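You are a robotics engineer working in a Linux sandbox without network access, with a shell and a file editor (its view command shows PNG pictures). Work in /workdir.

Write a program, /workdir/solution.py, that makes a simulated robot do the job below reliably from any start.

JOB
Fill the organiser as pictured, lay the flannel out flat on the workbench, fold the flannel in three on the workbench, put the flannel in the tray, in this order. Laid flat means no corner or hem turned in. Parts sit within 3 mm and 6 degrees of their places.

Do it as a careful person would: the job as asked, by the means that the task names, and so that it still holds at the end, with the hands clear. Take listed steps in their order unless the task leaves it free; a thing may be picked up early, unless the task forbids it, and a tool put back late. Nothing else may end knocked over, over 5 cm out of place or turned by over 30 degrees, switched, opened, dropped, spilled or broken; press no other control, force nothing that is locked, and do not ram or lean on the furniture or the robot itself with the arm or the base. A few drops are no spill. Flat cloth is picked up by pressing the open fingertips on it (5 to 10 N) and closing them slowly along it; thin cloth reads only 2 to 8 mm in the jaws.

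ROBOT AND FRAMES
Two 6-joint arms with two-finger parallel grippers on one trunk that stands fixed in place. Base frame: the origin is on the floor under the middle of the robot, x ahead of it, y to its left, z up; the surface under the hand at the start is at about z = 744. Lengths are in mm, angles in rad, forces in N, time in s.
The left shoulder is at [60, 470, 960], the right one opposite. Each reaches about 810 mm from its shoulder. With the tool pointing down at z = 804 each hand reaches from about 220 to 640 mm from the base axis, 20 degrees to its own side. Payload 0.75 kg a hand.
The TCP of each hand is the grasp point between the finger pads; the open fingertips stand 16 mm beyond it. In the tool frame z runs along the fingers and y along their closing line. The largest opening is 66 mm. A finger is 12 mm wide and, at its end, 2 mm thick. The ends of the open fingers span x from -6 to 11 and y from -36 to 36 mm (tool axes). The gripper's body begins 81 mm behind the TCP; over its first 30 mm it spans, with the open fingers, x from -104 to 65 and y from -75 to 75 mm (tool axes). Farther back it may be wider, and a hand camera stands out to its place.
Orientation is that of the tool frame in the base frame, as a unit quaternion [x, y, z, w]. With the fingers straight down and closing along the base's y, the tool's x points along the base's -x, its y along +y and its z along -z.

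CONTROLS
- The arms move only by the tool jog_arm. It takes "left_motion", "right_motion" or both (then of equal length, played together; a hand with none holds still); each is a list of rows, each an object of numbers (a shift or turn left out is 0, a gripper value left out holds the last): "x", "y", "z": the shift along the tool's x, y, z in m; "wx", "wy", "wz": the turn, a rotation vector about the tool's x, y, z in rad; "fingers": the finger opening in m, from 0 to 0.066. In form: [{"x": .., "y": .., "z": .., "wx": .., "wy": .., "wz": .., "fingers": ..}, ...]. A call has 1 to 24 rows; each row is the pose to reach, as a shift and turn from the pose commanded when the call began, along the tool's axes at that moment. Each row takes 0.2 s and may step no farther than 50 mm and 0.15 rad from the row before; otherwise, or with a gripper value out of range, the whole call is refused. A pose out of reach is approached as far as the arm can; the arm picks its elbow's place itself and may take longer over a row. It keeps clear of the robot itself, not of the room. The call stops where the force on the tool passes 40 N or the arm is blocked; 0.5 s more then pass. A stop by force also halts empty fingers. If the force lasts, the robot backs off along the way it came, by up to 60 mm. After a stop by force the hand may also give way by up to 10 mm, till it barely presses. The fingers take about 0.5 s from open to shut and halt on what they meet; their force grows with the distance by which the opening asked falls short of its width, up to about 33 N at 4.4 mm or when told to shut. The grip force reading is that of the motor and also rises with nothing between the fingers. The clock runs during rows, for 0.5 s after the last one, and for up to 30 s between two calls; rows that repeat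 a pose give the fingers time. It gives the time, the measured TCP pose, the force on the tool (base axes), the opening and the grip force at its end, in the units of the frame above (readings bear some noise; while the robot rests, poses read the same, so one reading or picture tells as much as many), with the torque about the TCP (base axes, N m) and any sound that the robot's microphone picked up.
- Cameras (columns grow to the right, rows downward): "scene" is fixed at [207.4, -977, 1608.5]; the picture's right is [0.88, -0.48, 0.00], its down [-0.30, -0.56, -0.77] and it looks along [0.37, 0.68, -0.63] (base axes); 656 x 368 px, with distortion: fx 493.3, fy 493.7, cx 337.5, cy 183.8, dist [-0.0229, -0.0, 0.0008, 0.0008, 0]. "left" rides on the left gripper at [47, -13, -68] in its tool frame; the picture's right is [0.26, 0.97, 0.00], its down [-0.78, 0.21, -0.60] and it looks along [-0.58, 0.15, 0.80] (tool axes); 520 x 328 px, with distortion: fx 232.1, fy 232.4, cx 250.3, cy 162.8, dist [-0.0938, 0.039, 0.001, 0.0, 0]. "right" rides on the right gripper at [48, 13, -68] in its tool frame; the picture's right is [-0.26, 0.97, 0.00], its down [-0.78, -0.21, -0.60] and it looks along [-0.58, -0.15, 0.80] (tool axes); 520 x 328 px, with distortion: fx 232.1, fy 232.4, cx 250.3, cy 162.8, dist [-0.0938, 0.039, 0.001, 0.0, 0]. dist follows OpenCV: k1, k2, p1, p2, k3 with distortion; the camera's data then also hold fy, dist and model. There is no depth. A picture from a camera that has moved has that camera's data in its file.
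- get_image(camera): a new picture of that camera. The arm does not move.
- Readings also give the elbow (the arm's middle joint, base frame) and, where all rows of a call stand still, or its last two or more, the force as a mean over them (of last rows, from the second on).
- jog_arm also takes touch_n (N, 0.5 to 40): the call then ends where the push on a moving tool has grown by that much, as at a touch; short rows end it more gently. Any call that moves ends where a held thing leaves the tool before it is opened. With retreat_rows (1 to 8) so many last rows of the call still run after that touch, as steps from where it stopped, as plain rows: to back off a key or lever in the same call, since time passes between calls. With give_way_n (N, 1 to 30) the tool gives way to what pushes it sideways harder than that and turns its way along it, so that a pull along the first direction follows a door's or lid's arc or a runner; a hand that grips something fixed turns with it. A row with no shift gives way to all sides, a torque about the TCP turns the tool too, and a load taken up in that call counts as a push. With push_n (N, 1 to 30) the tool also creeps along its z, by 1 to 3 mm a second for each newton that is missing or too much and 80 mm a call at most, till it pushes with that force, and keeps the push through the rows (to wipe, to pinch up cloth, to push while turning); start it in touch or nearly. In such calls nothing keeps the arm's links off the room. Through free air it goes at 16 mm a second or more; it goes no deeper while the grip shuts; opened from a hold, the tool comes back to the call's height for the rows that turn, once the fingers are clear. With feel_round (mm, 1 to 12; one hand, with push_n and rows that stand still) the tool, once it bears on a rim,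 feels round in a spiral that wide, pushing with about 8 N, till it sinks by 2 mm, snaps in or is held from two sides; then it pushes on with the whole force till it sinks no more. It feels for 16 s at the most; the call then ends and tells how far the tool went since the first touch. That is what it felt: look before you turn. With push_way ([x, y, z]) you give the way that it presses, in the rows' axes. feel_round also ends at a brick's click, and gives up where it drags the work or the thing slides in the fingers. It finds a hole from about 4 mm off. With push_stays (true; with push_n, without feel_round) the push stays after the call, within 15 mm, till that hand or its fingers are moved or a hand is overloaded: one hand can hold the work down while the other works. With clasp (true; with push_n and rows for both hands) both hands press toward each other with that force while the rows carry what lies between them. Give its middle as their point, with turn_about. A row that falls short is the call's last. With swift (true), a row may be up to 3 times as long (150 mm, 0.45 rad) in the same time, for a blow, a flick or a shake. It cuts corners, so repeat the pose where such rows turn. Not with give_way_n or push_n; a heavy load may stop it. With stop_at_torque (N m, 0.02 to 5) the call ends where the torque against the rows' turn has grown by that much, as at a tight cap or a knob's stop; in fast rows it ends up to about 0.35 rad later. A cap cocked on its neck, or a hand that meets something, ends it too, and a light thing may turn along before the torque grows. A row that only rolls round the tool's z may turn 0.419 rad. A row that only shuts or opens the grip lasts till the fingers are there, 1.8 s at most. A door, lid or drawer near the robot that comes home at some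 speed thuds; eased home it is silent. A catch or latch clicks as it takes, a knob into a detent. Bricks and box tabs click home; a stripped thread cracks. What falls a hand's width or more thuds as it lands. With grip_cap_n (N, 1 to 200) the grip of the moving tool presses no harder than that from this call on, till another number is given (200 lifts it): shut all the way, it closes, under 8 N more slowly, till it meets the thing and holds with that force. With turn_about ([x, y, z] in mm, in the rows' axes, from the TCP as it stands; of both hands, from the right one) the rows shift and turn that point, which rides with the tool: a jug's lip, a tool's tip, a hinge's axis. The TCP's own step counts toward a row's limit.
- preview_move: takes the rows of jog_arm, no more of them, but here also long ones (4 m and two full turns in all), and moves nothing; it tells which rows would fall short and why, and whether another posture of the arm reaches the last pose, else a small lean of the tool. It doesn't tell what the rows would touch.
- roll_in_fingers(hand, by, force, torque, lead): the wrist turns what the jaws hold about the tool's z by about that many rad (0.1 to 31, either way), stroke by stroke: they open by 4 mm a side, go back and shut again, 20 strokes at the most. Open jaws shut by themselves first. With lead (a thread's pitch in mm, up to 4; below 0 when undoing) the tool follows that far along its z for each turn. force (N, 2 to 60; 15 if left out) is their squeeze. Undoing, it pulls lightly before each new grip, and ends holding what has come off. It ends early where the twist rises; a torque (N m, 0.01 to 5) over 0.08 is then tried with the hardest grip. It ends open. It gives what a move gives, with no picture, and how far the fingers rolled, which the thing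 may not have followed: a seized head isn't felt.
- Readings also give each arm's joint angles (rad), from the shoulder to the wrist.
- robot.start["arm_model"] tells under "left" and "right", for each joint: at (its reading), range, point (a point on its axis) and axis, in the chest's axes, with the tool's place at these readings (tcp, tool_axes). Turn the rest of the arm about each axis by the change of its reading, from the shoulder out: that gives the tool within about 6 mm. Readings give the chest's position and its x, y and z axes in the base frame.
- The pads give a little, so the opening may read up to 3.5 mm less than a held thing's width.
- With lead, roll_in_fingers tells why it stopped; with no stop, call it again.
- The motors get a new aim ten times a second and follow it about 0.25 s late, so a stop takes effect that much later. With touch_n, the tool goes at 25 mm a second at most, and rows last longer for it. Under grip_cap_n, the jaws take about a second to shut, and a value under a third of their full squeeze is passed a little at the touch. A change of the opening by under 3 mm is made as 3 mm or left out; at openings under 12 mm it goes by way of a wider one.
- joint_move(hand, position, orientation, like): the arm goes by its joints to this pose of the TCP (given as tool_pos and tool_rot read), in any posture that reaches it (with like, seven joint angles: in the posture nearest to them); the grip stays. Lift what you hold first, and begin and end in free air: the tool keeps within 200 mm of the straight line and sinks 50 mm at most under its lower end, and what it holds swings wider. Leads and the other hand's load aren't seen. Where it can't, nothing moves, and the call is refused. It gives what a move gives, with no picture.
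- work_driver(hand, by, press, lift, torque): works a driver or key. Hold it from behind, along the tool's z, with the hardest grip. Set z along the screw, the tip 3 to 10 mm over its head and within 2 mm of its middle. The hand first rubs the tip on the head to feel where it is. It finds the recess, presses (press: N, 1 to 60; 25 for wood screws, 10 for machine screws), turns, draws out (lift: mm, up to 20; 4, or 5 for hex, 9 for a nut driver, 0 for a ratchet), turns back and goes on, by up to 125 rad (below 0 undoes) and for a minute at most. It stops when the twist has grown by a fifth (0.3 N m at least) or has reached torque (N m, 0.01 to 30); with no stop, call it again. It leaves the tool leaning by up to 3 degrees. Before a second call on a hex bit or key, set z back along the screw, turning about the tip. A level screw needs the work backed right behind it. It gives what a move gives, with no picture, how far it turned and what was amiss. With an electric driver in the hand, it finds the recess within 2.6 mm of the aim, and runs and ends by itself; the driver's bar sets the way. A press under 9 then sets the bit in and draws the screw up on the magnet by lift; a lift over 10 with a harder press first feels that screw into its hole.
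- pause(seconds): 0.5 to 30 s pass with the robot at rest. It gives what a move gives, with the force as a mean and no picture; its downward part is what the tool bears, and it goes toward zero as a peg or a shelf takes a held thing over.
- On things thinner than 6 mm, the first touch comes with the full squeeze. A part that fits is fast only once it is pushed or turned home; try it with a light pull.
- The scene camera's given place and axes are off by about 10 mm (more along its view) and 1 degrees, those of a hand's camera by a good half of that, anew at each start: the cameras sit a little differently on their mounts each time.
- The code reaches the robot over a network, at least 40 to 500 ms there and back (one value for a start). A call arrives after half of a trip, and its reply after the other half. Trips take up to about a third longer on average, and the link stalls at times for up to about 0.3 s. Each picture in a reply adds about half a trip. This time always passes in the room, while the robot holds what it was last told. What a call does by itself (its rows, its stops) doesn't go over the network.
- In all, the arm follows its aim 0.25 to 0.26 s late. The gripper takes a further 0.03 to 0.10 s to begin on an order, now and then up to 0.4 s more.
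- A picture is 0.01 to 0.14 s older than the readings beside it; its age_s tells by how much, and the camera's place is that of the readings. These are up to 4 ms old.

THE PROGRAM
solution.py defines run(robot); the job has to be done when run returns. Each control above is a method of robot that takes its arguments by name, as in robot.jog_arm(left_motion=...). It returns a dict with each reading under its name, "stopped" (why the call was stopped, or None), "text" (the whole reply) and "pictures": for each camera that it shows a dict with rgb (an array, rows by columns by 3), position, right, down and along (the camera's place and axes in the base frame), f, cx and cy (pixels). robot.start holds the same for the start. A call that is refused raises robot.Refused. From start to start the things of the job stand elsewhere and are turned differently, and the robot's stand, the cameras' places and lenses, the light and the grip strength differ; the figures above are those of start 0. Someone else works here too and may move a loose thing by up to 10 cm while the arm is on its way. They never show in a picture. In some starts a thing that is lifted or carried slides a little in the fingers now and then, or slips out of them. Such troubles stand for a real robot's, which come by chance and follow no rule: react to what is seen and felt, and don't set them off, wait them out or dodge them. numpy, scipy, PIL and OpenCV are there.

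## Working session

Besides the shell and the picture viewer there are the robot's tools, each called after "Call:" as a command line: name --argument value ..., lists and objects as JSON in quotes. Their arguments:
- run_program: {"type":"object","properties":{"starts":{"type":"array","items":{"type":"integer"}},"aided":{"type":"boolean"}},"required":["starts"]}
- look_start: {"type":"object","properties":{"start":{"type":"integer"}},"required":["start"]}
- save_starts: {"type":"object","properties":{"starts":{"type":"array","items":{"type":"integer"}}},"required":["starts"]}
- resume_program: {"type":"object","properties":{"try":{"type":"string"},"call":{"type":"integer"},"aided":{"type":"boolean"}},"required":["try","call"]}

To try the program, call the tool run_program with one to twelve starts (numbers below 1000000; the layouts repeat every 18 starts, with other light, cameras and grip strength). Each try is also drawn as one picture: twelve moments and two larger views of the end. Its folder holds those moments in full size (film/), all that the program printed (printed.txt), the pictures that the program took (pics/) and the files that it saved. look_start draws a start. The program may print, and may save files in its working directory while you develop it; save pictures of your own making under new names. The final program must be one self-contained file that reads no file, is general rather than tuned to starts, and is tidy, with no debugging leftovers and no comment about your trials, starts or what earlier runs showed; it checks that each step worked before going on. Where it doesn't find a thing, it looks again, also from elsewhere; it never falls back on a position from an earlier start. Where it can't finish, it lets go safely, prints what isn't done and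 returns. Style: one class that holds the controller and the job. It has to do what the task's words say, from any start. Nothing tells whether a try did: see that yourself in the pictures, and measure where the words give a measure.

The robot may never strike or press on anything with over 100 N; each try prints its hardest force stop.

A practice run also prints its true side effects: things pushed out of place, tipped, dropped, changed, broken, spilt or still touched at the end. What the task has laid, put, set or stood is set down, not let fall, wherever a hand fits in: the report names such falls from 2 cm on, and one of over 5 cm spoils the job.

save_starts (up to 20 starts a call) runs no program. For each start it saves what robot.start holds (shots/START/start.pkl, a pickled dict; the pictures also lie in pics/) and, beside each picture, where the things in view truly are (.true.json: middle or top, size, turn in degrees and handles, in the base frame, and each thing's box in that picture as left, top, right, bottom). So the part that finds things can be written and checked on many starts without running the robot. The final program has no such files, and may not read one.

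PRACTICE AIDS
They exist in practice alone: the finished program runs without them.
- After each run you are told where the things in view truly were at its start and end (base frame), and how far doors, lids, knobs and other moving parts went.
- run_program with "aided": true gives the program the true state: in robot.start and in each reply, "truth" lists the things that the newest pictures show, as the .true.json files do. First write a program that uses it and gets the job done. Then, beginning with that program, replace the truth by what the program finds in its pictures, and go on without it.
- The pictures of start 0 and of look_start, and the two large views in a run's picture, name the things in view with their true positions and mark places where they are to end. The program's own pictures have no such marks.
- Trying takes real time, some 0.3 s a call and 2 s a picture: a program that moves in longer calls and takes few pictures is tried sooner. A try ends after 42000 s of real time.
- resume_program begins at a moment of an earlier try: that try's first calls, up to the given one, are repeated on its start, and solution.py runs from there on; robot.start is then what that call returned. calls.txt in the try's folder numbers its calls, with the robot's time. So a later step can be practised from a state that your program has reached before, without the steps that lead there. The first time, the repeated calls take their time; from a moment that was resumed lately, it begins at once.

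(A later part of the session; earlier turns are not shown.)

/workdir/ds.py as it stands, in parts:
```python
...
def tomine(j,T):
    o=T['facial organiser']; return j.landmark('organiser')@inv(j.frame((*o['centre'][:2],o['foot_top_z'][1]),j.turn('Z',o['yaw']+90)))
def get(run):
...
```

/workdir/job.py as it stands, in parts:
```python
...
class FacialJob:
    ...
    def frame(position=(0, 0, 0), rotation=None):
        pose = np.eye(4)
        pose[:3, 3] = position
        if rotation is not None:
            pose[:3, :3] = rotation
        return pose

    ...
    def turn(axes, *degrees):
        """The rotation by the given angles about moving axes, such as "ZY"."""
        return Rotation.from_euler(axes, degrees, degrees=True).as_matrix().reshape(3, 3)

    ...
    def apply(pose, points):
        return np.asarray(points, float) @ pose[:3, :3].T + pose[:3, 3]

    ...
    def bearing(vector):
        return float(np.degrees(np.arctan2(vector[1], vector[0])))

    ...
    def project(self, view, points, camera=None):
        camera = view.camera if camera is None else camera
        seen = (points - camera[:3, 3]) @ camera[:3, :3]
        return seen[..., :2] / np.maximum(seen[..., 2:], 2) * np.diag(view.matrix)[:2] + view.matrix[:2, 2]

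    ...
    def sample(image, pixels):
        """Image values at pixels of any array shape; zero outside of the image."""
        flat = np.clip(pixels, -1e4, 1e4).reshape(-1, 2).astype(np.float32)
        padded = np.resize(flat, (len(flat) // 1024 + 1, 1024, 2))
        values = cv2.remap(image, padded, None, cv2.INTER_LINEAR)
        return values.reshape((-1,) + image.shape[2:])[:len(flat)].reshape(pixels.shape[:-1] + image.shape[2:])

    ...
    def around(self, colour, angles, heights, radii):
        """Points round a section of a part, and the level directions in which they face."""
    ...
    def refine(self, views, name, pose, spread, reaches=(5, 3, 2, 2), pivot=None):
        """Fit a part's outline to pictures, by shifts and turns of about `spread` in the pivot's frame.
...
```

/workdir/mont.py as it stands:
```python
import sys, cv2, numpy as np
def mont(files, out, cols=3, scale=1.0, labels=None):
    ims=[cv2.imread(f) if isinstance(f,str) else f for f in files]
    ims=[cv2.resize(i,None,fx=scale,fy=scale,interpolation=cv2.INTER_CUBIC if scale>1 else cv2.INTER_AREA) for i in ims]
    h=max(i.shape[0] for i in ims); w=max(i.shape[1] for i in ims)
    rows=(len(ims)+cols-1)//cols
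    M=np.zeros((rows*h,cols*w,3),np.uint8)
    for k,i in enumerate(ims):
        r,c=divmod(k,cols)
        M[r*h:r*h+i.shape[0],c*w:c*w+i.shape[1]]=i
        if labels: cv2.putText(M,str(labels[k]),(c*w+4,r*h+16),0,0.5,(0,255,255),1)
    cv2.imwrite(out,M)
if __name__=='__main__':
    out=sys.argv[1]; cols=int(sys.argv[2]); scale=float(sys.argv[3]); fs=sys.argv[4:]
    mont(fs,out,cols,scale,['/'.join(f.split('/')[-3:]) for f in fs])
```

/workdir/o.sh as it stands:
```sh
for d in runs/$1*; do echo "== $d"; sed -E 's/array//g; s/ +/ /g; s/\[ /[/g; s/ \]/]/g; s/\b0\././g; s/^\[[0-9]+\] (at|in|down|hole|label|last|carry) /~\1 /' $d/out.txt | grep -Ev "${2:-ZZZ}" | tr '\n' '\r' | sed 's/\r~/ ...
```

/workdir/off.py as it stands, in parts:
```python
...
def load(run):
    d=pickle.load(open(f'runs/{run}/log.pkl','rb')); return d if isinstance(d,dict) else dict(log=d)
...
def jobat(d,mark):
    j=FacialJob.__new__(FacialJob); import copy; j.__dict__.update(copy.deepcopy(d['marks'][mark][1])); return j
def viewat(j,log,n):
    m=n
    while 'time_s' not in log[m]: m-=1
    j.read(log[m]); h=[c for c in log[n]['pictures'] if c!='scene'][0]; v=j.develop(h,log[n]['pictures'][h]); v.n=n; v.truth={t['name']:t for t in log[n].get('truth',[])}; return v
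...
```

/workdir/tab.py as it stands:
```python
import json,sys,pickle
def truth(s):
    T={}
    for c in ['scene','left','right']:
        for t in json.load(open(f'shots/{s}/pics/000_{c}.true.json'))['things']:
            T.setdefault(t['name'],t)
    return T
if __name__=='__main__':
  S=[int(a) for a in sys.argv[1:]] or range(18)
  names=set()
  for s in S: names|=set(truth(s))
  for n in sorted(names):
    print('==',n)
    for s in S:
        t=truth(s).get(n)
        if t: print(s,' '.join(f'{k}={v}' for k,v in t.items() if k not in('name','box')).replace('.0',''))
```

```bash
cd /workdir && cat src/60_fill.py src/70_cloth.py e7.py
```

```text
    # ------------------------------------------------------------------ filling the organiser

    # The height on each part at which the fingertips hold it, and their squeeze.
    GRIPS = {"cleanser": (40, 22), "toner": (38, 22), "serum": (29, 22), "clay pot": (26, 22), "cup": (27, 11),
             "eye balm": (24, 22)}
    GAP = 5.0

    def middle(self, name):
        return self.apply(self.parts[name], (0, 0, self.size(name)[0] / 2))

    def seat(self, name):
        """The pose of a part that sits in its hole with the label to the front."""
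        return self.landmark("organiser") @ self.frame((*self.HOLES[name][:2], -self.HOLE_DEPTH))

    @staticmethod
    def tilt(pose):
        return np.degrees(np.arccos(np.clip(pose[2, 2], -1, 1)))

    def gape(self, name):
        """The opening at which the fingers pass a part."""
        return min(2 * (self.size(name)[1] + self.GAP), self.WIDE)

    def circle(self, target, distance, yaws, pitch):
        """Pictures of a point from several sides, beginning with the side nearest to the wrist's turn."""
        now = self.wrap(self.bearing(-self.tool("left")[:, 0]) + 45) - 45
        yaws = yaws if abs(yaws[0] - now) < abs(yaws[-1] - now) else yaws[::-1]
        return [view for view in [self.visit("left", target, distance, yaw, pitch) for yaw in yaws] if view]

    def find_parts(self):
        """Look over the board, and then farther afield, till every part's place is known."""
        views = []
        for spot in [(-85, 30), (-60, 130), (-70, -170), (110, 100), (110, -170), (0, -400)]:
            missing = [name for name in self.HOLES if name not in self.parts]
            if not missing:
                break
            target = self.apply(self.landmark("board"), (*spot, 20))
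            views = views[-2:] + self.circle(target, 360, (70, -10, -90, -160), 8)
            for name in missing:
                pose, share = self.seek(views, name, target, 280)
                if share > 0.45:
                    self.parts[name] = pose

    def review_parts(self, views):
        """Forget the loose parts that the pictures show to be gone from their places."""
        for name in set(self.parts) - set(self.seated):
            shown = [view for view in views if self.sample(
                self.uncovered(view, self.in_front(view, name, self.parts[name])),
                self.project(view, self.middle(name)[None]))[0] > 0.99]
            if shown and max(self.match([view], name, self.parts[name][None])[0] for view in shown) < -0.15:
                del self.parts[name]

    def inspect(self, name):
        """Measure a part's pose and its label's direction from close by."""
        for attempt in range(5):
            self.find_parts()
            if name not in self.parts:
                break
            target = self.middle(name)
            views = self.circle(target, 190, np.array([75, -40, -150]) + 15 * (attempt % 3), -8)
            if len(views) < 3:
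                views += self.circle(target, 200, (20, -100), 5)
            pose, share = self.seek(views, name, target, 120)
            self.parts[name] = pose
            if share < 0.45:
                del self.parts[name]
            self.review_parts(views)
            if name in self.parts and norm(self.middle(name) - target) < 30 and (
                    attempt > 1 or len(self.parts) == len(self.HOLES)):
                if self.tilt(pose) < 4:
                    pose = self.frame(pose[:3, 3], self.turn("Z", self.bearing(pose[:, 0])))
                    pose = self.refine(views, name, pose, (3, 3, 3, 0, 0, 0.1), (3, 2))[0]
                self.parts[name] = self.read_label(views, name, pose)[0] if name in self.LABELS else pose
                return
        raise self.Trouble(f"the {name} was not found")

    def hold(self, name, spin, lean=0.0):
        """The pose of the gripping tool in a part's frame."""
        height = self.GRIPS[name][0] - 5 * (abs(lean) > 25)
        return self.frame((0, 0, height), self.downward(spin, lean)) @ self.frame([0, 0, 4 * (abs(lean) > 25)] - self.TIP)

    def room(self, name, tool):
        """The least clearance of the open hand on its way down to a part; below zero if the arm cannot go there."""
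        poses = [tool @ self.frame((0, 0, -back)) for back in (0, 25, 60)]
        if not all(self.reaches("left", pose) for pose in poses + [self.raised(tool, 70)]):
            return -100
        return min(self.clearance(pose, self.gape(name), [name]) for pose in poses[:2])

    def part_points(self, name):
        return np.concatenate([self.around(colour, np.arange(0, 360, 15), *np.array(rings).T[..., None])[0].reshape(-1, 3)
                               for colour, rings in self.SHAPES[name].items()])

    def held(self, view, name, grasp):
        """Measure the pose of a held part in the tool frame; None if it is not there."""
        if abs(self.arms["left"].opening - 2 * self.size(name)[1] + 3) > 7:
            return None
        tool = self.tool("left")
        pose, pivot = tool @ grasp, tool @ self.frame(self.TIP)
        for _ in range(2):
            fitted, share = self.refine([view], name, pose, (4, 0.6, 5, 0.015, 0.15, 0.03), (10, 6, 4, 2, 2), pivot)
            self.say('held', name, round(share, 2), self.untwist(inv(grasp) @ inv(tool) @ fitted) * [1, 1, 1, 57, 57, 57], self.arms["left"].opening)
            if share > 0.45:
                return inv(tool) @ fitted
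            pose = self.climb([view], name, pose, np.array([4, 4, 7, 0.15, 0.15, 0]), 7)[0]
        return None

    def pick(self, name, hold):
        """Take a last look at a part and grip it. Gives its pose in the tool frame, or None."""
        reach = self.size(name)[0] - self.GRIPS[name][0] + 28 if self.tilt(self.parts[name]) < 45 else 55
        above = self.parts[name] @ hold @ self.frame((0, 0, -reach))
        rise = max(self.bench + self.HEADROOM + 17 - above[2, 3], 0)
        if self.move("left", self.raised(above, rise), above, opening=self.gape(name)):
            return None
        view = self.look("left")
        pose, share = self.refine([view], name, self.parts[name], (3, 3, 0, 0, 0, 0.03), (6, 4, 2, 2))
        self.say('last look', round(share, 2), (pose - self.parts[name])[:3, 3])
        if share < 0.4:
            return None
        self.settle({"left": pose @ hold @ self.frame((0, 0, -reach))}, 1.5, tries=2)
        if self.move("left", pose @ hold, speed=70):
            return None
        self.settle({"left": pose @ hold}, 0.7, tries=3)
        self.grip({"left": 0}, 3, grip_cap_n=self.GRIPS[name][1])
        return self.held(self.look("left"), name, inv(self.tool("left")) @ pose)

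    def carry(self, name, grasp, goal):
        """Carry the held part to a pose, as low as what stands in the way allows. Tells whether it got there."""
        first, last = self.tool("left"), goal @ inv(grasp)
        points = np.r_[self.hand_points(self.arms["left"].opening), self.apply(grasp, self.part_points(name))]
        for height in max(first[2, 3] + 20, last[2, 3]) + np.arange(0, 130, 8):
            ends = [self.raised(pose, height - pose[2, 3]) for pose in (first, last)]
            if all(self.distances(self.apply(pose, points), [name]).min() > 9
                   for pose in self.line("left", *ends, np.linspace(0, 1, 30))):
                break
        self.say('carry', round(height - first[2, 3]))
        return not (self.move("left", ends[0], speed=90) or self.move("left", ends[1], speed=150)
                    or self.move("left", last, speed=80))

    def let_go(self, name):
        """Open the fingers round a part and lift the hand clear."""
        self.grip({"left": max(self.gape(name), self.arms["left"].opening)}, 3)
        tool = self.tool("left")
        back = tool @ self.frame((0, 0, -45))
        self.move("left", back, self.raised(back, max(self.bench + self.HEADROOM + 25 - back[2, 3], 0)), speed=90)

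    def stand_up(self, name):
        """Take a lying part aslant and set it upright on a free spot; lay down one that stands on its head."""
        pose = self.parts[name]
        if self.SQUARE not in self.SHAPES[name]:
            pose = self.parts[name] = pose @ self.frame(rotation=self.turn("Z", self.bearing(pose[2])))
        lying = self.tilt(pose) < 125
        holds = [self.hold(name, spin, way * (lean + 90 * (not lying))) for spin in range(0, 360, 90 if lying else 30)
                 for way in (-1, 1) for lean in (34, 40, 46, 52, 58)]
        holds = sorted(((min(self.room(name, pose @ hold), 7), k, hold) for k, hold in enumerate(holds)),
                       key=lambda item: -item[0])[:8]
        spots = self.grid(self.landmark("board") @ self.frame((-70, 0, 0)), (70, 88), 11).reshape(-1, 3)
        space = np.min([self.distances(spots + [0, 0, z], [name, "bench", "board"]) for z in (12, 40)], axis=0)
        plans = []
        for _ in range(4):
            spot, free = spots[space.argmax()], space.max() - self.size(name)[1]
            space[norm(spots - spot, axis=1) < 30] = -1
            for spin, (room, _, hold) in itertools.product(range(0, 360, 20), holds):
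                goal = self.frame(spot, self.turn("ZY", spin, 0 if lying else 90))
                goal = self.raised(goal, spot[2] - self.apply(goal, self.part_points(name))[:, 2].min())
                there = self.room(name, goal @ hold)
                plans.append((min(room, there / 2, free / 3) + min(there, free, 40) / 100, goal, hold))
        room, goal, hold = max(plans, key=lambda plan: plan[0])
        self.say('stand', name, round(room, 1), self.apply(inv(self.landmark("board")), goal[:3, 3]), hold[:3, 2] * 10)
        if room < 0:
            raise self.Trouble(f"the {name} lies where the hand cannot stand it up")
        grasp = self.pick(name, hold)
        if grasp is not None and self.carry(name, grasp, self.raised(goal, 14)):
            self.set_down(name, grasp, goal)

    def set_down(self, name, grasp, goal):
        """Lower the held part gently to a pose just below it."""
        grasp = self.held(self.look("left"), name, grasp)
        if grasp is not None:
            tool = goal @ inv(grasp)
            self.move("left", self.raised(tool, 4), speed=40)
            self.move("left", self.pressing("left", tool, 2), speed=15, free=False)
            self.parts[name] = goal

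    def plan_hold(self, name):
        """A grip with room at both ends. Gives it and the turn that is then left to be made in the hole."""
        spins = np.arange(0, 360, 90 if self.SQUARE in self.SHAPES[name] else 10)
        here, there = (np.array([self.room(name, pose @ self.hold(name, spin)) for spin in spins])
                       for pose in (self.parts[name], self.seat(name)))
        left_over = self.wrap(spins - spins[:, None], 360)
        awry = np.abs(self.wrap(left_over, 180) * 10 if self.SQUARE in self.SHAPES[name] else left_over)
        rooms = np.minimum(here[:, None], there)
        scores = (2 * np.minimum(rooms, 2.5) + np.minimum(rooms, 8) / 4 - np.abs(self.wrap(spins + 20)) / 150
                  - (name in self.LABELS) * ((awry > 0) + awry / 90))
        at = np.unravel_index(scores.argmax(), scores.shape)
        self.say('plan', name, spins[at[0]], spins[at[1]], round(here[at[0]], 1), round(there[at[1]], 1))
        if rooms[at] < -self.GAP:
            raise self.Trouble(f"the hand has no room to take the {name}")
        return self.hold(name, spins[at[0]]), left_over[at]

    def see_hole(self, view, name, pose):
        """Where a picture shows a hole's rim beside the held part: the shift from its known place, or None."""
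        organiser = self.landmark("organiser")
        covers = [(other, place, colour) for other, place in {**self.parts, name: pose}.items()
                  for colour in self.SHAPES[other]]
        clear, camera = self.uncovered(view, covers), inv(organiser) @ view.camera
        planar = (5, 5, 0, 0, 0, 0)
        empty = [other for other in self.HOLES if other not in self.seated]
        for names, reaches in ((empty, (7, 4)), ([name], (3, 2))):
            camera, _, count, share = self.fit_edges(view, view.grey, clear, camera, self.hole_edges(names, 3), reaches,
                                                     planar)
        shift = organiser[:3, :3] @ (inv(organiser) @ view.camera - camera)[:3, 3]
        self.say('hole', count, round(share, 2), shift)
        return shift if count > 12 and share > 0.5 else None

    def insert(self, name, grasp, spin):
        """Line the held part up with its hole by sight and lower it in. Tells whether it went in."""
        seat = self.seat(name) @ self.frame(rotation=self.turn("Z", spin))
        shift, nudges = np.zeros(3), [(0, 0), (0, 0), (0.9, 0), (-0.9, 0), (0, 0.9), (0, -0.9)]

        def tool_at(height, nudge=(0, 0)):
            return self.frame(shift + [*nudge, self.HOLE_DEPTH + height]) @ seat @ inv(grasp)

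        def foot():
            return (self.tool("left") @ grasp - seat)[:3, 3] - shift - [0, 0, self.HOLE_DEPTH]

        for nudge in nudges:
            self.settle({"left": tool_at(12)}, 1.0, grasp[:3, 3], 3)
            view = self.look("left")
            grasp = self.held(view, name, grasp)
            shift = None if grasp is None else self.see_hole(view, name, self.tool("left") @ grasp)
            if shift is None:
                return False
            for height in (8, 5, 3):
                self.follow({"left": [tool_at(height, nudge)]})
                self.say('  at', foot())
            self.settle({"left": tool_at(2.5, nudge)}, 0.35, grasp[:3, 3])
            self.say('  at', foot())
            self.follow({"left": [tool_at(height, nudge) for height in (1, -0.5, -2, -4)]}, free=False)
            self.say('  in', foot())
            if foot()[2] < -2.5:
                self.follow({"left": [tool_at(height) for height in np.linspace(-6, -self.HOLE_DEPTH - 2, 5)]}, free=False)
                grasp = self.held(self.look("left"), name, grasp)
                if grasp is None:
                    return False
                self.say('  down', foot())
                if foot()[2] < -self.HOLE_DEPTH / 2:
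                    return True
            self.move("left", tool_at(12), speed=40)
        return False

    def check_seat(self, name):
        """Look at a part in its hole. Gives by how much its label has yet to turn, or None if it is not seated."""
        seat = self.parts[name] = self.seat(name)
        self.seated = list({*self.seated, name})
        views = self.circle(self.middle(name), 190, self.places["organiser"][2] + np.array([28, -28]), -6)
        pose, share = self.refine(views, name, seat, (3, 3, 3, 0.05, 0.05, 0.05))
        self.say('seat', name, round(share, 2), (pose - seat)[:3, 3], round(self.tilt(pose), 1), len(views))
        if share < 0.45 or norm((pose - seat)[:3, 3]) > 4.5 or self.tilt(pose) > 5:
            self.seated.remove(name)
            return None
        if name not in self.LABELS:
            return 0.0
        pose, doubt = self.read_label(views, name, pose)
        self.say('label', round(self.bearing(seat[:, 0]) - self.bearing(pose[:, 0]), 1), doubt, 'true', self.wrap(self.truth()['facial organiser']['yaw'] - self.truth()[TN[name]]['yaw']))
        return self.wrap(self.bearing(seat[:, 0]) - self.bearing(pose[:, 0]), 180 if self.SQUARE in self.SHAPES[name] else 360)

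    def turn_in_hole(self, name, angle):
        """Turn a seated round part by the angle, or as far as its neighbours leave room for."""
        seat, spins = self.seat(name), np.arange(-200, 150, 5)
        rooms = np.array([self.room(name, seat @ self.hold(name, spin)) for spin in spins])
        plans = [(min(rooms[np.abs(spins - first - turn / 2) <= abs(turn) / 2 + 2.5].min(), 3) + abs(turn) / 60
                  - abs(first + turn / 2 + 20) / 1000, first, turn)
                 for turn in angle * np.array([1, 0.5, 0.34, 0.25]) for first in spins if -200 <= first + turn < 145]
        _, first, turn = max(plans)
        self.say('turn', first, turn, _)
        grasp = self.pick(name, self.hold(name, first))
        if grasp is not None:
            start = self.raised(self.tool("left") @ grasp, 1)
            self.follow({"left": [start @ self.frame(rotation=self.turn("Z", step)) @ inv(grasp)
                                  for step in np.linspace(0, turn, int(abs(turn) / 5) + 3)]}, free=False)
        self.let_go(name)

    def place(self, name):
        """Bring one part into its hole, beginning anew whenever a step has not worked."""
        for _ in range(7):
            self.inspect(name)
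            self.say('inspected', name, self.middle(name), round(self.tilt(self.parts[name])))
            if self.tilt(self.parts[name]) > 40:
                self.stand_up(name)
                self.let_go(name)
                continue
            hold, spin = self.plan_hold(name)
            grasp = self.pick(name, hold)
            hover = self.raised(self.seat(name), self.HOLE_DEPTH + 12) @ self.frame(rotation=self.turn("Z", spin))
            went_in = grasp is not None and self.carry(name, grasp, hover) and self.insert(name, grasp, spin)
            self.let_go(name)
            for turns in range(7 * went_in):
                angle = self.check_seat(name)
                if angle is None:
                    break
                if abs(angle) < 3 + turns / 3:
                    return
                self.turn_in_hole(name, angle)
        raise self.Trouble(f"the {name} would not go into its hole")
    # ------------------------------------------------------------------ handling the flannel

    def tip_pose(self, point, yaw, pitch=0.0):
        """The tool pose that has the fingertips at a point."""
        return self.frame(point, self.downward(yaw, pitch)) @ self.frame(-self.TIP)

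    def least_pitch(self, hand, point, yaw):
        """How far the fingers have to point forward to reach a point; None if they cannot."""
        return next((pitch for pitch in range(0, -50, -2) if self.reaches(hand, self.tip_pose(point, yaw, pitch))), None)

    def pinch(self, poses, opening=58.0, force=7.0):
        """Press the open fingertips on the cloth and close them. Tells whether every hand holds cloth."""
        fingers = dict.fromkeys(poses, opening)
        self.travel({hand: [self.raised(pose, 80), self.raised(pose, 22)] for hand, pose in poses.items()}, 160, fingers)
        self.travel({hand: [pose, self.pressing(hand, pose, force)] for hand, pose in poses.items()}, 40, free=False)
        for rows in (10, 3, 2, 1):
            if not self.grip(dict.fromkeys(poses, 0), rows):
                break
        return all(self.arms[hand].opening > 1 for hand in poses)

    def slide(self, strokes, force=5.0):
        """Press the open fingertips on the cloth and slide it; each stroke is a first and a last pose."""
        self.travel({hand: [self.raised(first, 80), self.raised(first, 22)] for hand, (first, _) in strokes.items()},
                    160, dict.fromkeys(strokes, self.WIDE))
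        self.travel({hand: [first] + [self.pressing(hand, pose, force)
                                      for pose in self.line(hand, first, last, np.linspace(0, 1, 5))]
                     for hand, (first, last) in strokes.items()}, 55, free=False)
        self.travel({hand: [self.raised(last, 80)] for hand, (_, last) in strokes.items()})

def main(j):
    if not STATE: j.survey(); j.say(j.places,j.bench); j.mark('surveyed')
    j.__dict__.setdefault('parts',{})
    for name in j.HOLES:
        if name not in j.seated: j.place(name); j.mark(name)
```

```bash
cd /workdir && cat off.py ds.py pv.py; bash o.sh 021 | head -80
```

```text
import pickle,sys,time,numpy as np,cv2
from types import SimpleNamespace as NS
from numpy.linalg import inv,norm
from job import FacialJob
from tab import truth
from mont import mont
np.set_printoptions(precision=1,suppress=True,linewidth=200)
def load(run):
    d=pickle.load(open(f'runs/{run}/log.pkl','rb')); return d if isinstance(d,dict) else dict(log=d)
def newjob(log): return FacialJob(NS(start=log[0]))
def replay(j,log):
    for n,r in enumerate(log):
        if 'time_s' in r: j.read(r)
        for h in j.HANDS:
            if h in r.get('pictures',{}):
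                v=j.develop(h,r['pictures'][h]); v.n=n; v.truth={t['name']:t for t in r.get('truth',[])}; yield v
def show(v,pts=(),s=2,cols=((0,255,0),(0,0,255),(255,0,0),(0,255,255),(255,0,255),(255,255,0)),shade=False):
    im=v.rgb[...,::-1].clip(0,255)
    if shade: im=im+(1-v.clear[...,None])*[0,0,60]
    im=cv2.resize(im.clip(0,255).astype(np.uint8),None,fx=s,fy=s,interpolation=cv2.INTER_CUBIC)
    for k,P in enumerate(pts):
        for u,w in np.reshape(P,(-1,2)):
            x,y=int(round((u+.5)*s-.5)),int(round((w+.5)*s-.5))
            if 0<=x<im.shape[1] and 0<=y<im.shape[0]: im[y:y+1+(s>3),x:x+1+(s>3)]=cols[k%len(cols)]
    return im
def runs(): return ['005_start0','005_start7','005_start15']+[f'006_start{s}' for s in (1,2,3,5,6,8,9)]
def jobat(d,mark):
    j=FacialJob.__new__(FacialJob); import copy; j.__dict__.update(copy.deepcopy(d['marks'][mark][1])); return j
def viewat(j,log,n):
    m=n
    while 'time_s' not in log[m]: m-=1
    j.read(log[m]); h=[c for c in log[n]['pictures'] if c!='scene'][0]; v=j.develop(h,log[n]['pictures'][h]); v.n=n; v.truth={t['name']:t for t in log[n].get('truth',[])}; return v
TN = {'cleanser': 'cleanser bottle', 'toner': 'rose toner flask', 'serum': 'serum dropper bottle', 'clay pot': 'clay mask pot', 'cup': 'mask mixing cup', 'eye balm': 'eye balm pot'}
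def crop(j,v,name,pose,half=45,s=3,reach=2):
    pts=[j.hull(v,name,pose,c,j.sunk(name))[1] for c in j.SHAPES[name]]; rows,_=j.trace(v,name,pose,reach)
    im=show(v,[j.project(v,j.apply(pose,rows[:,:3])),rows[:,3:5]],s); c=j.project(v,j.apply(pose,[0,0,j.size(name)[0]/2]))
    return cv2.getRectSubPix(im,(2*half*s,2*half*s),tuple(np.round(c*s)+.5))
"""cached developed views of the 020 runs"""
from off import *
import os,glob
def tomine(j,T):
    o=T['facial organiser']; return j.landmark('organiser')@inv(j.frame((*o['centre'][:2],o['foot_top_z'][1]),j.turn('Z',o['yaw']+90)))
def get(run):
    d=load(run); L=d['log']; j=jobat(d,'surveyed'); j.__dict__.setdefault('parts',{}); T={t['name']:t for r in L for t in r.get('truth',[])}
    n0=d['marks']['surveyed'][0]
    V={k:[viewat(j,L,n) for n in ns if n] for k,ns in d['keep'][0].items()}
    V['survey']=[viewat(j,L,n) for n in range(1,n0+1) if L[n].get('pictures')]
    M=tomine(j,T); P={}
    for k,n in TN.items():
        t=T[n]; P[k]=NS(c=j.apply(M,t['centre']),tilt=t['tilt'],yaw=t['yaw']+90+j.bearing(M[:,0]),h=t['size'][2])
        P[k].pose=j.frame((*P[k].c[:2],j.bench+8),j.turn('Z',P[k].yaw))
    return j,V,P,T,M
RUNS=[r[5:] for r in sorted(glob.glob('runs/020*'))]
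"""pv.py run [cols] [scale] [first] [last] [cams]: montage of the pictures of a run"""
import sys,pickle,cv2,glob
from mont import mont
a=sys.argv; run=sorted(glob.glob('runs/'+a[1]+'*'))[-1]; L=pickle.load(open(run+'/log.pkl','rb')); L=L['log'] if isinstance(L,dict) else L; ims=[];lab=[]
lo=int(a[4]) if len(a)>4 else 1; hi=int(a[5]) if len(a)>5 else 9999
for n,r in enumerate(L):
    for c,p in r.get('pictures',{}).items():
        if lo<=n<=hi and (len(a)<7 or c[0] in a[6]):
            im=p['rgb'][...,::-1]
            if c=='scene': im=cv2.resize(im[50:330,60:504],(520,328),interpolation=cv2.INTER_CUBIC)
            ims.append(im); lab.append(f'{n}{c[0]}')
mont(ims,'tmp/a.png',int(a[2]) if len(a)>2 else 4,float(a[3]) if len(a)>3 else .75,lab); print(len(ims))
== runs/021_start7
[14] inspected cleanser [395.5 315.1 789.8] 0
[14] plan cleanser 340 340 40.9 23.8; last look .85 [-.1 -. .]
[22] held cleanser .71 [.3 . .4 .4 -.4 .1] 36.0; carry 37
[29] held cleanser .72 [-.1 -.1 . -.1 .1 .1] 36.0; hole 0 .0 [.1 -.2 .]
[57] inspected cleanser [553.3 459.3 816.8] 0
[57] plan cleanser 340 340 41.8 23.8; last look .49 [-.3 .3 -.]
[62] held cleanser .56 [.6 -. -2.7 .1 .6 .] 36.0; carry 20
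[69] held cleanser .39 [-1.2 -.4 -.4 -.2 .9 .1] 36.0
[69] held cleanser .53 [11.8 .3 -12. .2 -10.6 .2] 36.0; hole 24 .38 [-.2 -.5 .]
[91] inspected cleanser [552.2 458.9 816.4] 0
[91] plan cleanser 340 340 41.5 23.8; last look .47 [-. -.1 -.]
[100] held cleanser .48 [1.5 .9 -2.3 .3 -.4 -.4] 35.9; carry 20
[104] held cleanser .41 [-2. .5 -2. .7 2.9 .1] 35.9
[104] held cleanser .47 [10.8 7.2 -16.6 5.2 -4.2 -.5] 35.9; hole 47 .76 [-.2 -.2 .]; at [2.6 1.9 7.8]; at [.8 -.3 5.3]; at [-.2 1.1 3.1]; at [.6 .8 3.7]; in [.8 -. -1.5]
[119] held cleanser .53 [.2 -.3 2.3 -.6 -1.7 .] 35.9; hole 12 .43 [-1.1 -.3 .]
[147] inspected cleanser [652.4 541.3 756.6] 90
[147] stand cleanser 7.3 [-37. -88. .] [-6.4 . -7.7]; last look .8 [-.4 -2. -.]
[155] held cleanser .64 [-.1 -.2 -1.3 -.6 -.3 -.4] 36.1; carry 70
[160] held cleanser .68 [.2 1.1 -.2 .7 -.3 .6] 36.1
[170] inspected cleanser [386.8 305.4 789.9] 0
[170] plan cleanser 340 340 40.9 23.8; last look .87 [-.2 .3 .]
[180] held cleanser .49 [.3 .9 2.1 -.6 -.8 -.] 36.4; carry 35
[186] held cleanser .74 [-. -.1 -1.1 -1.1 1.2 -.2] 36.4; hole 25 1.0 [-.7 -.5 .]; at [-2.3 -1.2 7.8]; at [-.4 .7 4.9]; at [.3 1. 3.4]; at [-.4 -.2 3.5]; in [-.4 .8 -5.4]
[198] held cleanser .64 [2.5 .4 .3 .3 -2.1 -.] 36.3; down [3. -.4 -14.7]
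[204] seat cleanser .88 [-1. -1.3 1.6] .2 2; label 151.0 52.0 true -1.0
[204] turn -95 150.98834588220137 5.515978258428922; last look .67 [-.3 -1.2 .]
[212] held cleanser .7 [-.5 .5 1.6 -.7 -1.4 -.3] 35.9
[220] seat cleanser .84 [.1 -.3 2.3] .6 2; label 156.0 51.0 true -154.0
[220] turn -100 155.99587435299782 5.597929176393129; last look .67 [-.1 -.6 .]
[229] held cleanser .71 [.2 .2 1.2 -.6 -.1 .] 36.0
[237] seat cleanser .88 [-1. -1.1 1.8] .2 2; label 52.0 2.0 true 49.0
[237] turn -45 51.96718248602343 3.865136116857379; last look .72 [-.1 -1. .]
[246] held cleanser .74 [.3 .4 1.1 -.1 -.5 -.1] 36.0
[253] seat cleanser .84 [1. -.7 2.] .6 2; label -2.1 1.0 true -3.0
[253] MARK cleanser
[259] inspected toner [392.3 465.4 787.5] 0
[259] plan toner 0 0 38.5 8.6; last look .76 [.3 -.8 -.]
[267] held toner .67 [.3 .9 .3 -.3 -.6 -1.] 33.5; carry 37
[274] held toner .67 [-.1 .1 -.2 . .2 -.3] 33.5; hole 29 1.0 [.3 . .]; at [.7 -. 5.2]; at [-.1 2.5 4.5]; at [1.1 -.3 2.5]; at [-1.5 .3 .5]; in [-.7 .2 -2.9]
[286] held toner .61 [4.1 .4 1.1 .5 -3.9 .3] 33.5; down [3.7 .4 -14.1]
[292] seat toner .79 [1.6 1.2 .9] 1.9 2; label .2 1.0 true -1.0
[292] MARK toner
[298] inspected serum [284.9 445.9 784.3] 0
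[298] plan serum 350 350 9.3 9.8; last look .72 [.2 .3 -.]
[306] held serum .65 [-.4 -.5 .4 .9 -.4 -.1] 25.7; carry 61
[312] held serum .64 [-.3 -.2 .5 -.1 -.3 -.] 25.7; hole 41 1.0 [-.1 -.5 .]; at [1.8 -.3 8.2]; at [2.2 -.1 7.3]; at [-.1 .9 1.9]; at [-.6 .4 2.9]; in [2. -.6 1.3]
[325] held serum .63 [. -. .1 -. -.2 -.] 25.7; hole 44 1.0 [-.2 -. .]; at [-2.1 -.1 5.9]; at [-.2 .2 5.8]; at [.9 -1.3 2.7]; at [.3 .1 2.6]; in [-1.1 .5 -4.1]
[334] held serum .64 [3.7 -.2 1.9 -. -4.6 .2] 25.7; down [2.8 .2 -12.3]
[340] seat serum .79 [-.2 -.1 .8] .7 2; label 1.0 3.0 true -1.0
[340] MARK serum
[346] inspected clay pot [314.1 388.8 768.9] 0
[346] plan clay pot 340 340 18.0 9.8; last look .69 [-.7 -.5 -.]
[352] held clay pot .75 [.1 -.4 -.6 .1 1.1 -.] 49.7; carry 37
[357] held clay pot .76 [-.2 -.1 .2 -. .3 -.] 49.7; hole 31 1.0 [.6 -.1 .]; at [-2.6 -.5 6.4]; at [-.1 -.5 4.1]; at [.3 .4 2.7]; at [1.3 -.4 3.1]; in [-1.3 .8 -3.9]
[369] held clay pot .67 [2.5 -.5 -1.2 -.8 -2.9 .1] 49.7; down [2.7 -.8 -16.1]
[375] seat clay pot .8 [-1.4 -1.1 1.2] 3.7 2; label -1.9 2.0 true -2.0
[375] MARK clay pot
[381] inspected cup [283.7 309.8 766.] 0
[381] plan cup 0 220 27.0 9.2; last look .62 [-.1 -.5 .]
[391] held cup .82 [-.5 -1.4 1.5 -.5 .9 -.1] 49.3; carry 36
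[399] held cup .79 [-. . -.2 -. -.1 .] 49.3; hole 45 .96 [-.3 .4 .]; at [-1.1 -.4 6.5]; at [-1.5 -.3 4.1]; at [-.6 -.1 2.1]; at [-.5 -.5 2.4]; in [-.1 .6 -4.4]
[411] held cup .71 [2.5 .3 -.8 .2 -3.1 -.] 49.3; down [.4 -1.8 -16.2]
[417] seat cup .59 [-.7 -.3 1.9] 1.6 2
[417] MARK cup
[424] inspected eye balm [317.2 499.8 766.] 0
[424] plan eye balm 330 330 24.0 7.8; last look .52 [.1 .2 -.]
[432] held eye balm .67 [-.2 -.3 .3 -.2 -1.1 .] 32.6; carry 61
[440] held eye balm .74 [-. -. -.6 .5 .2 .] 32.6; hole 48 1.0 [.1 .1 .]; at [1.1 -.7 9.7]; at [.8 .1 6.8]; at [1.5 . 2.7]; at [-3. 1.5 1.6]; in [-.2 -.6 -3.6]
[452] held eye balm .66 [3.4 -1.9 -.6 -3. -5.1 .1] 32.6; down [3.2 -1.2 -16.2]
[458] seat eye balm .69 [.8 .7 .1] 1.8 2; label 5.0 2.0 true 5.0
[458] turn -20 4.992499878381437 3.080712081367167; last look .6 [-.1 .5 -.]
[467] held eye balm .62 [3.6 -1.1 -.1 -1.9 -5.9 .1] 32.8
[474] seat eye balm .77 [-1.2 .3 -.1] .9 2; label -.0 3.0 true 1.0
[474] MARK eye balm
```

```bash
cd /workdir && cat mont.py && cat > t14.py <<'E'
from off import *
d=load('021_start7'); L=d['log']
ims=[];lab=[]
for n in (22,29,69,186,198,202,204,253,274,312,357,440):
    p=L[n]['pictures']['left']; ims.append(p['rgb'][...,::-1]); lab.append(str(n))
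mont(ims,'tmp/a.png',3,1.0,lab)
E
python3 t14.py
```

```text
import sys, cv2, numpy as np
def mont(files, out, cols=3, scale=1.0, labels=None):
    ims=[cv2.imread(f) if isinstance(f,str) else f for f in files]
    ims=[cv2.resize(i,None,fx=scale,fy=scale,interpolation=cv2.INTER_CUBIC if scale>1 else cv2.INTER_AREA) for i in ims]
    h=max(i.shape[0] for i in ims); w=max(i.shape[1] for i in ims)
    rows=(len(ims)+cols-1)//cols
    M=np.zeros((rows*h,cols*w,3),np.uint8)
    for k,i in enumerate(ims):
        r,c=divmod(k,cols)
        M[r*h:r*h+i.shape[0],c*w:c*w+i.shape[1]]=i
        if labels: cv2.putText(M,str(labels[k]),(c*w+4,r*h+16),0,0.5,(0,255,255),1)
    cv2.imwrite(out,M)
if __name__=='__main__':
    out=sys.argv[1]; cols=int(sys.argv[2]); scale=float(sys.argv[3]); fs=sys.argv[4:]
    mont(fs,out,cols,scale,['/'.join(f.split('/')[-3:]) for f in fs])
```

View /workdir/tmp/a.png

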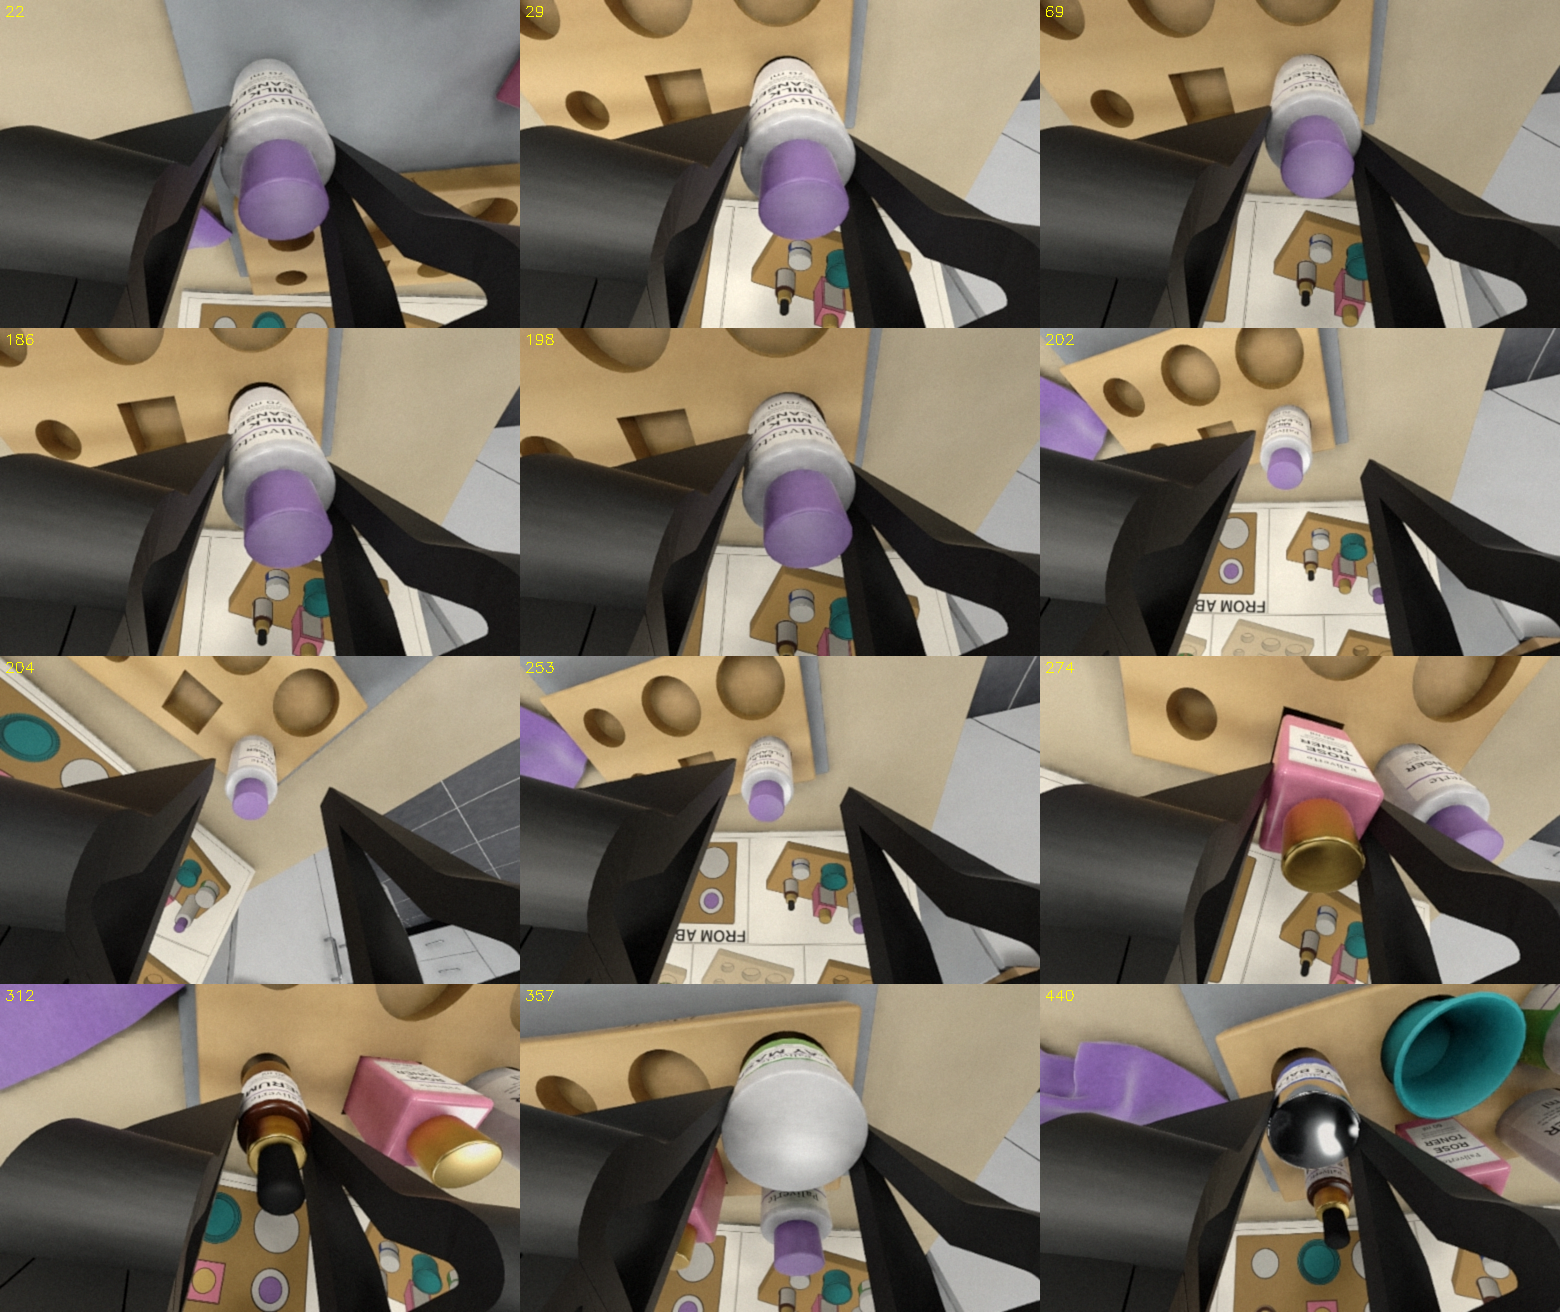

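```bash
cd /workdir && cat t13.py && cat > t15.py <<'E'
from off import *
from ds import tomine
d=load('021_start7'); L=d['log']; j=jobat(d,'cleanser'); j.parts={}
ims=[];lab=[]
for n in (22,29,180,186,202,204,251,253):
    v=viewat(j,L,n); T={t['name']:t for r in L[:n+1] for t in r.get('truth',[])}
    M=tomine(j,T); t=T['cleanser bottle']; c=j.apply(M,t['centre'])
    pose=j.frame(c-[0,0,44],j.turn('Z',t['yaw']+90+j.bearing(M[:,0])))
    j.seated=['cleanser']*(n>190)
    pose,share=j.refine([v],'cleanser',pose,(3,3,3,.05,.05,0),(7,5,3,2,2))
    print(n,share,t['yaw'])
    pts,nr=j.around('white',np.arange(90,270,.5),np.arange(70,15,-.166)[:,None],19)
    im=j.sample(v.rgb,j.project(v,j.apply(pose,pts)))[...,::-1].clip(0,255).astype(np.uint8).copy()
    im[:,180]=(0,255,0); im[::60,:10]=(0,0,255); im[:10,::60]=(0,0,255)
    ims.append(im); lab.append(n)
mont(ims,'tmp/a.png',4,1.0,lab)
E
python3 t15.py
```

```text
from ds import *
for run in RUNS:
    j,V,P,T,M=get(run); j.parts=pickle.load(open(f'tmp/{run}.parts','rb')); o=run[4:]
    for k in j.LABELS:
        p=P[k]; o+=' | '+k[:3]
        if p.tilt: continue
        for vs in [V[k]]+[[v] for v in V[k]]:
            pose,d=j.read_label(vs,k,j.parts[k]); o+=' %d(%d)'%(round(j.wrap(j.bearing(pose[:,0])-p.yaw,180 if k=='toner' else 360)),d)
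    print(o)
22 0.7234212629896083 -89.0
29 0.7056936647955092 -88.0
180 0.7608695652173914 146.0
186 0.740144810941271 -88.0
202 0.8343789209535759 -88.0
204 0.8790523690773067 -88.0
251 0.8354114713216957 -86.0
253 0.8775252525252525 -86.0
```

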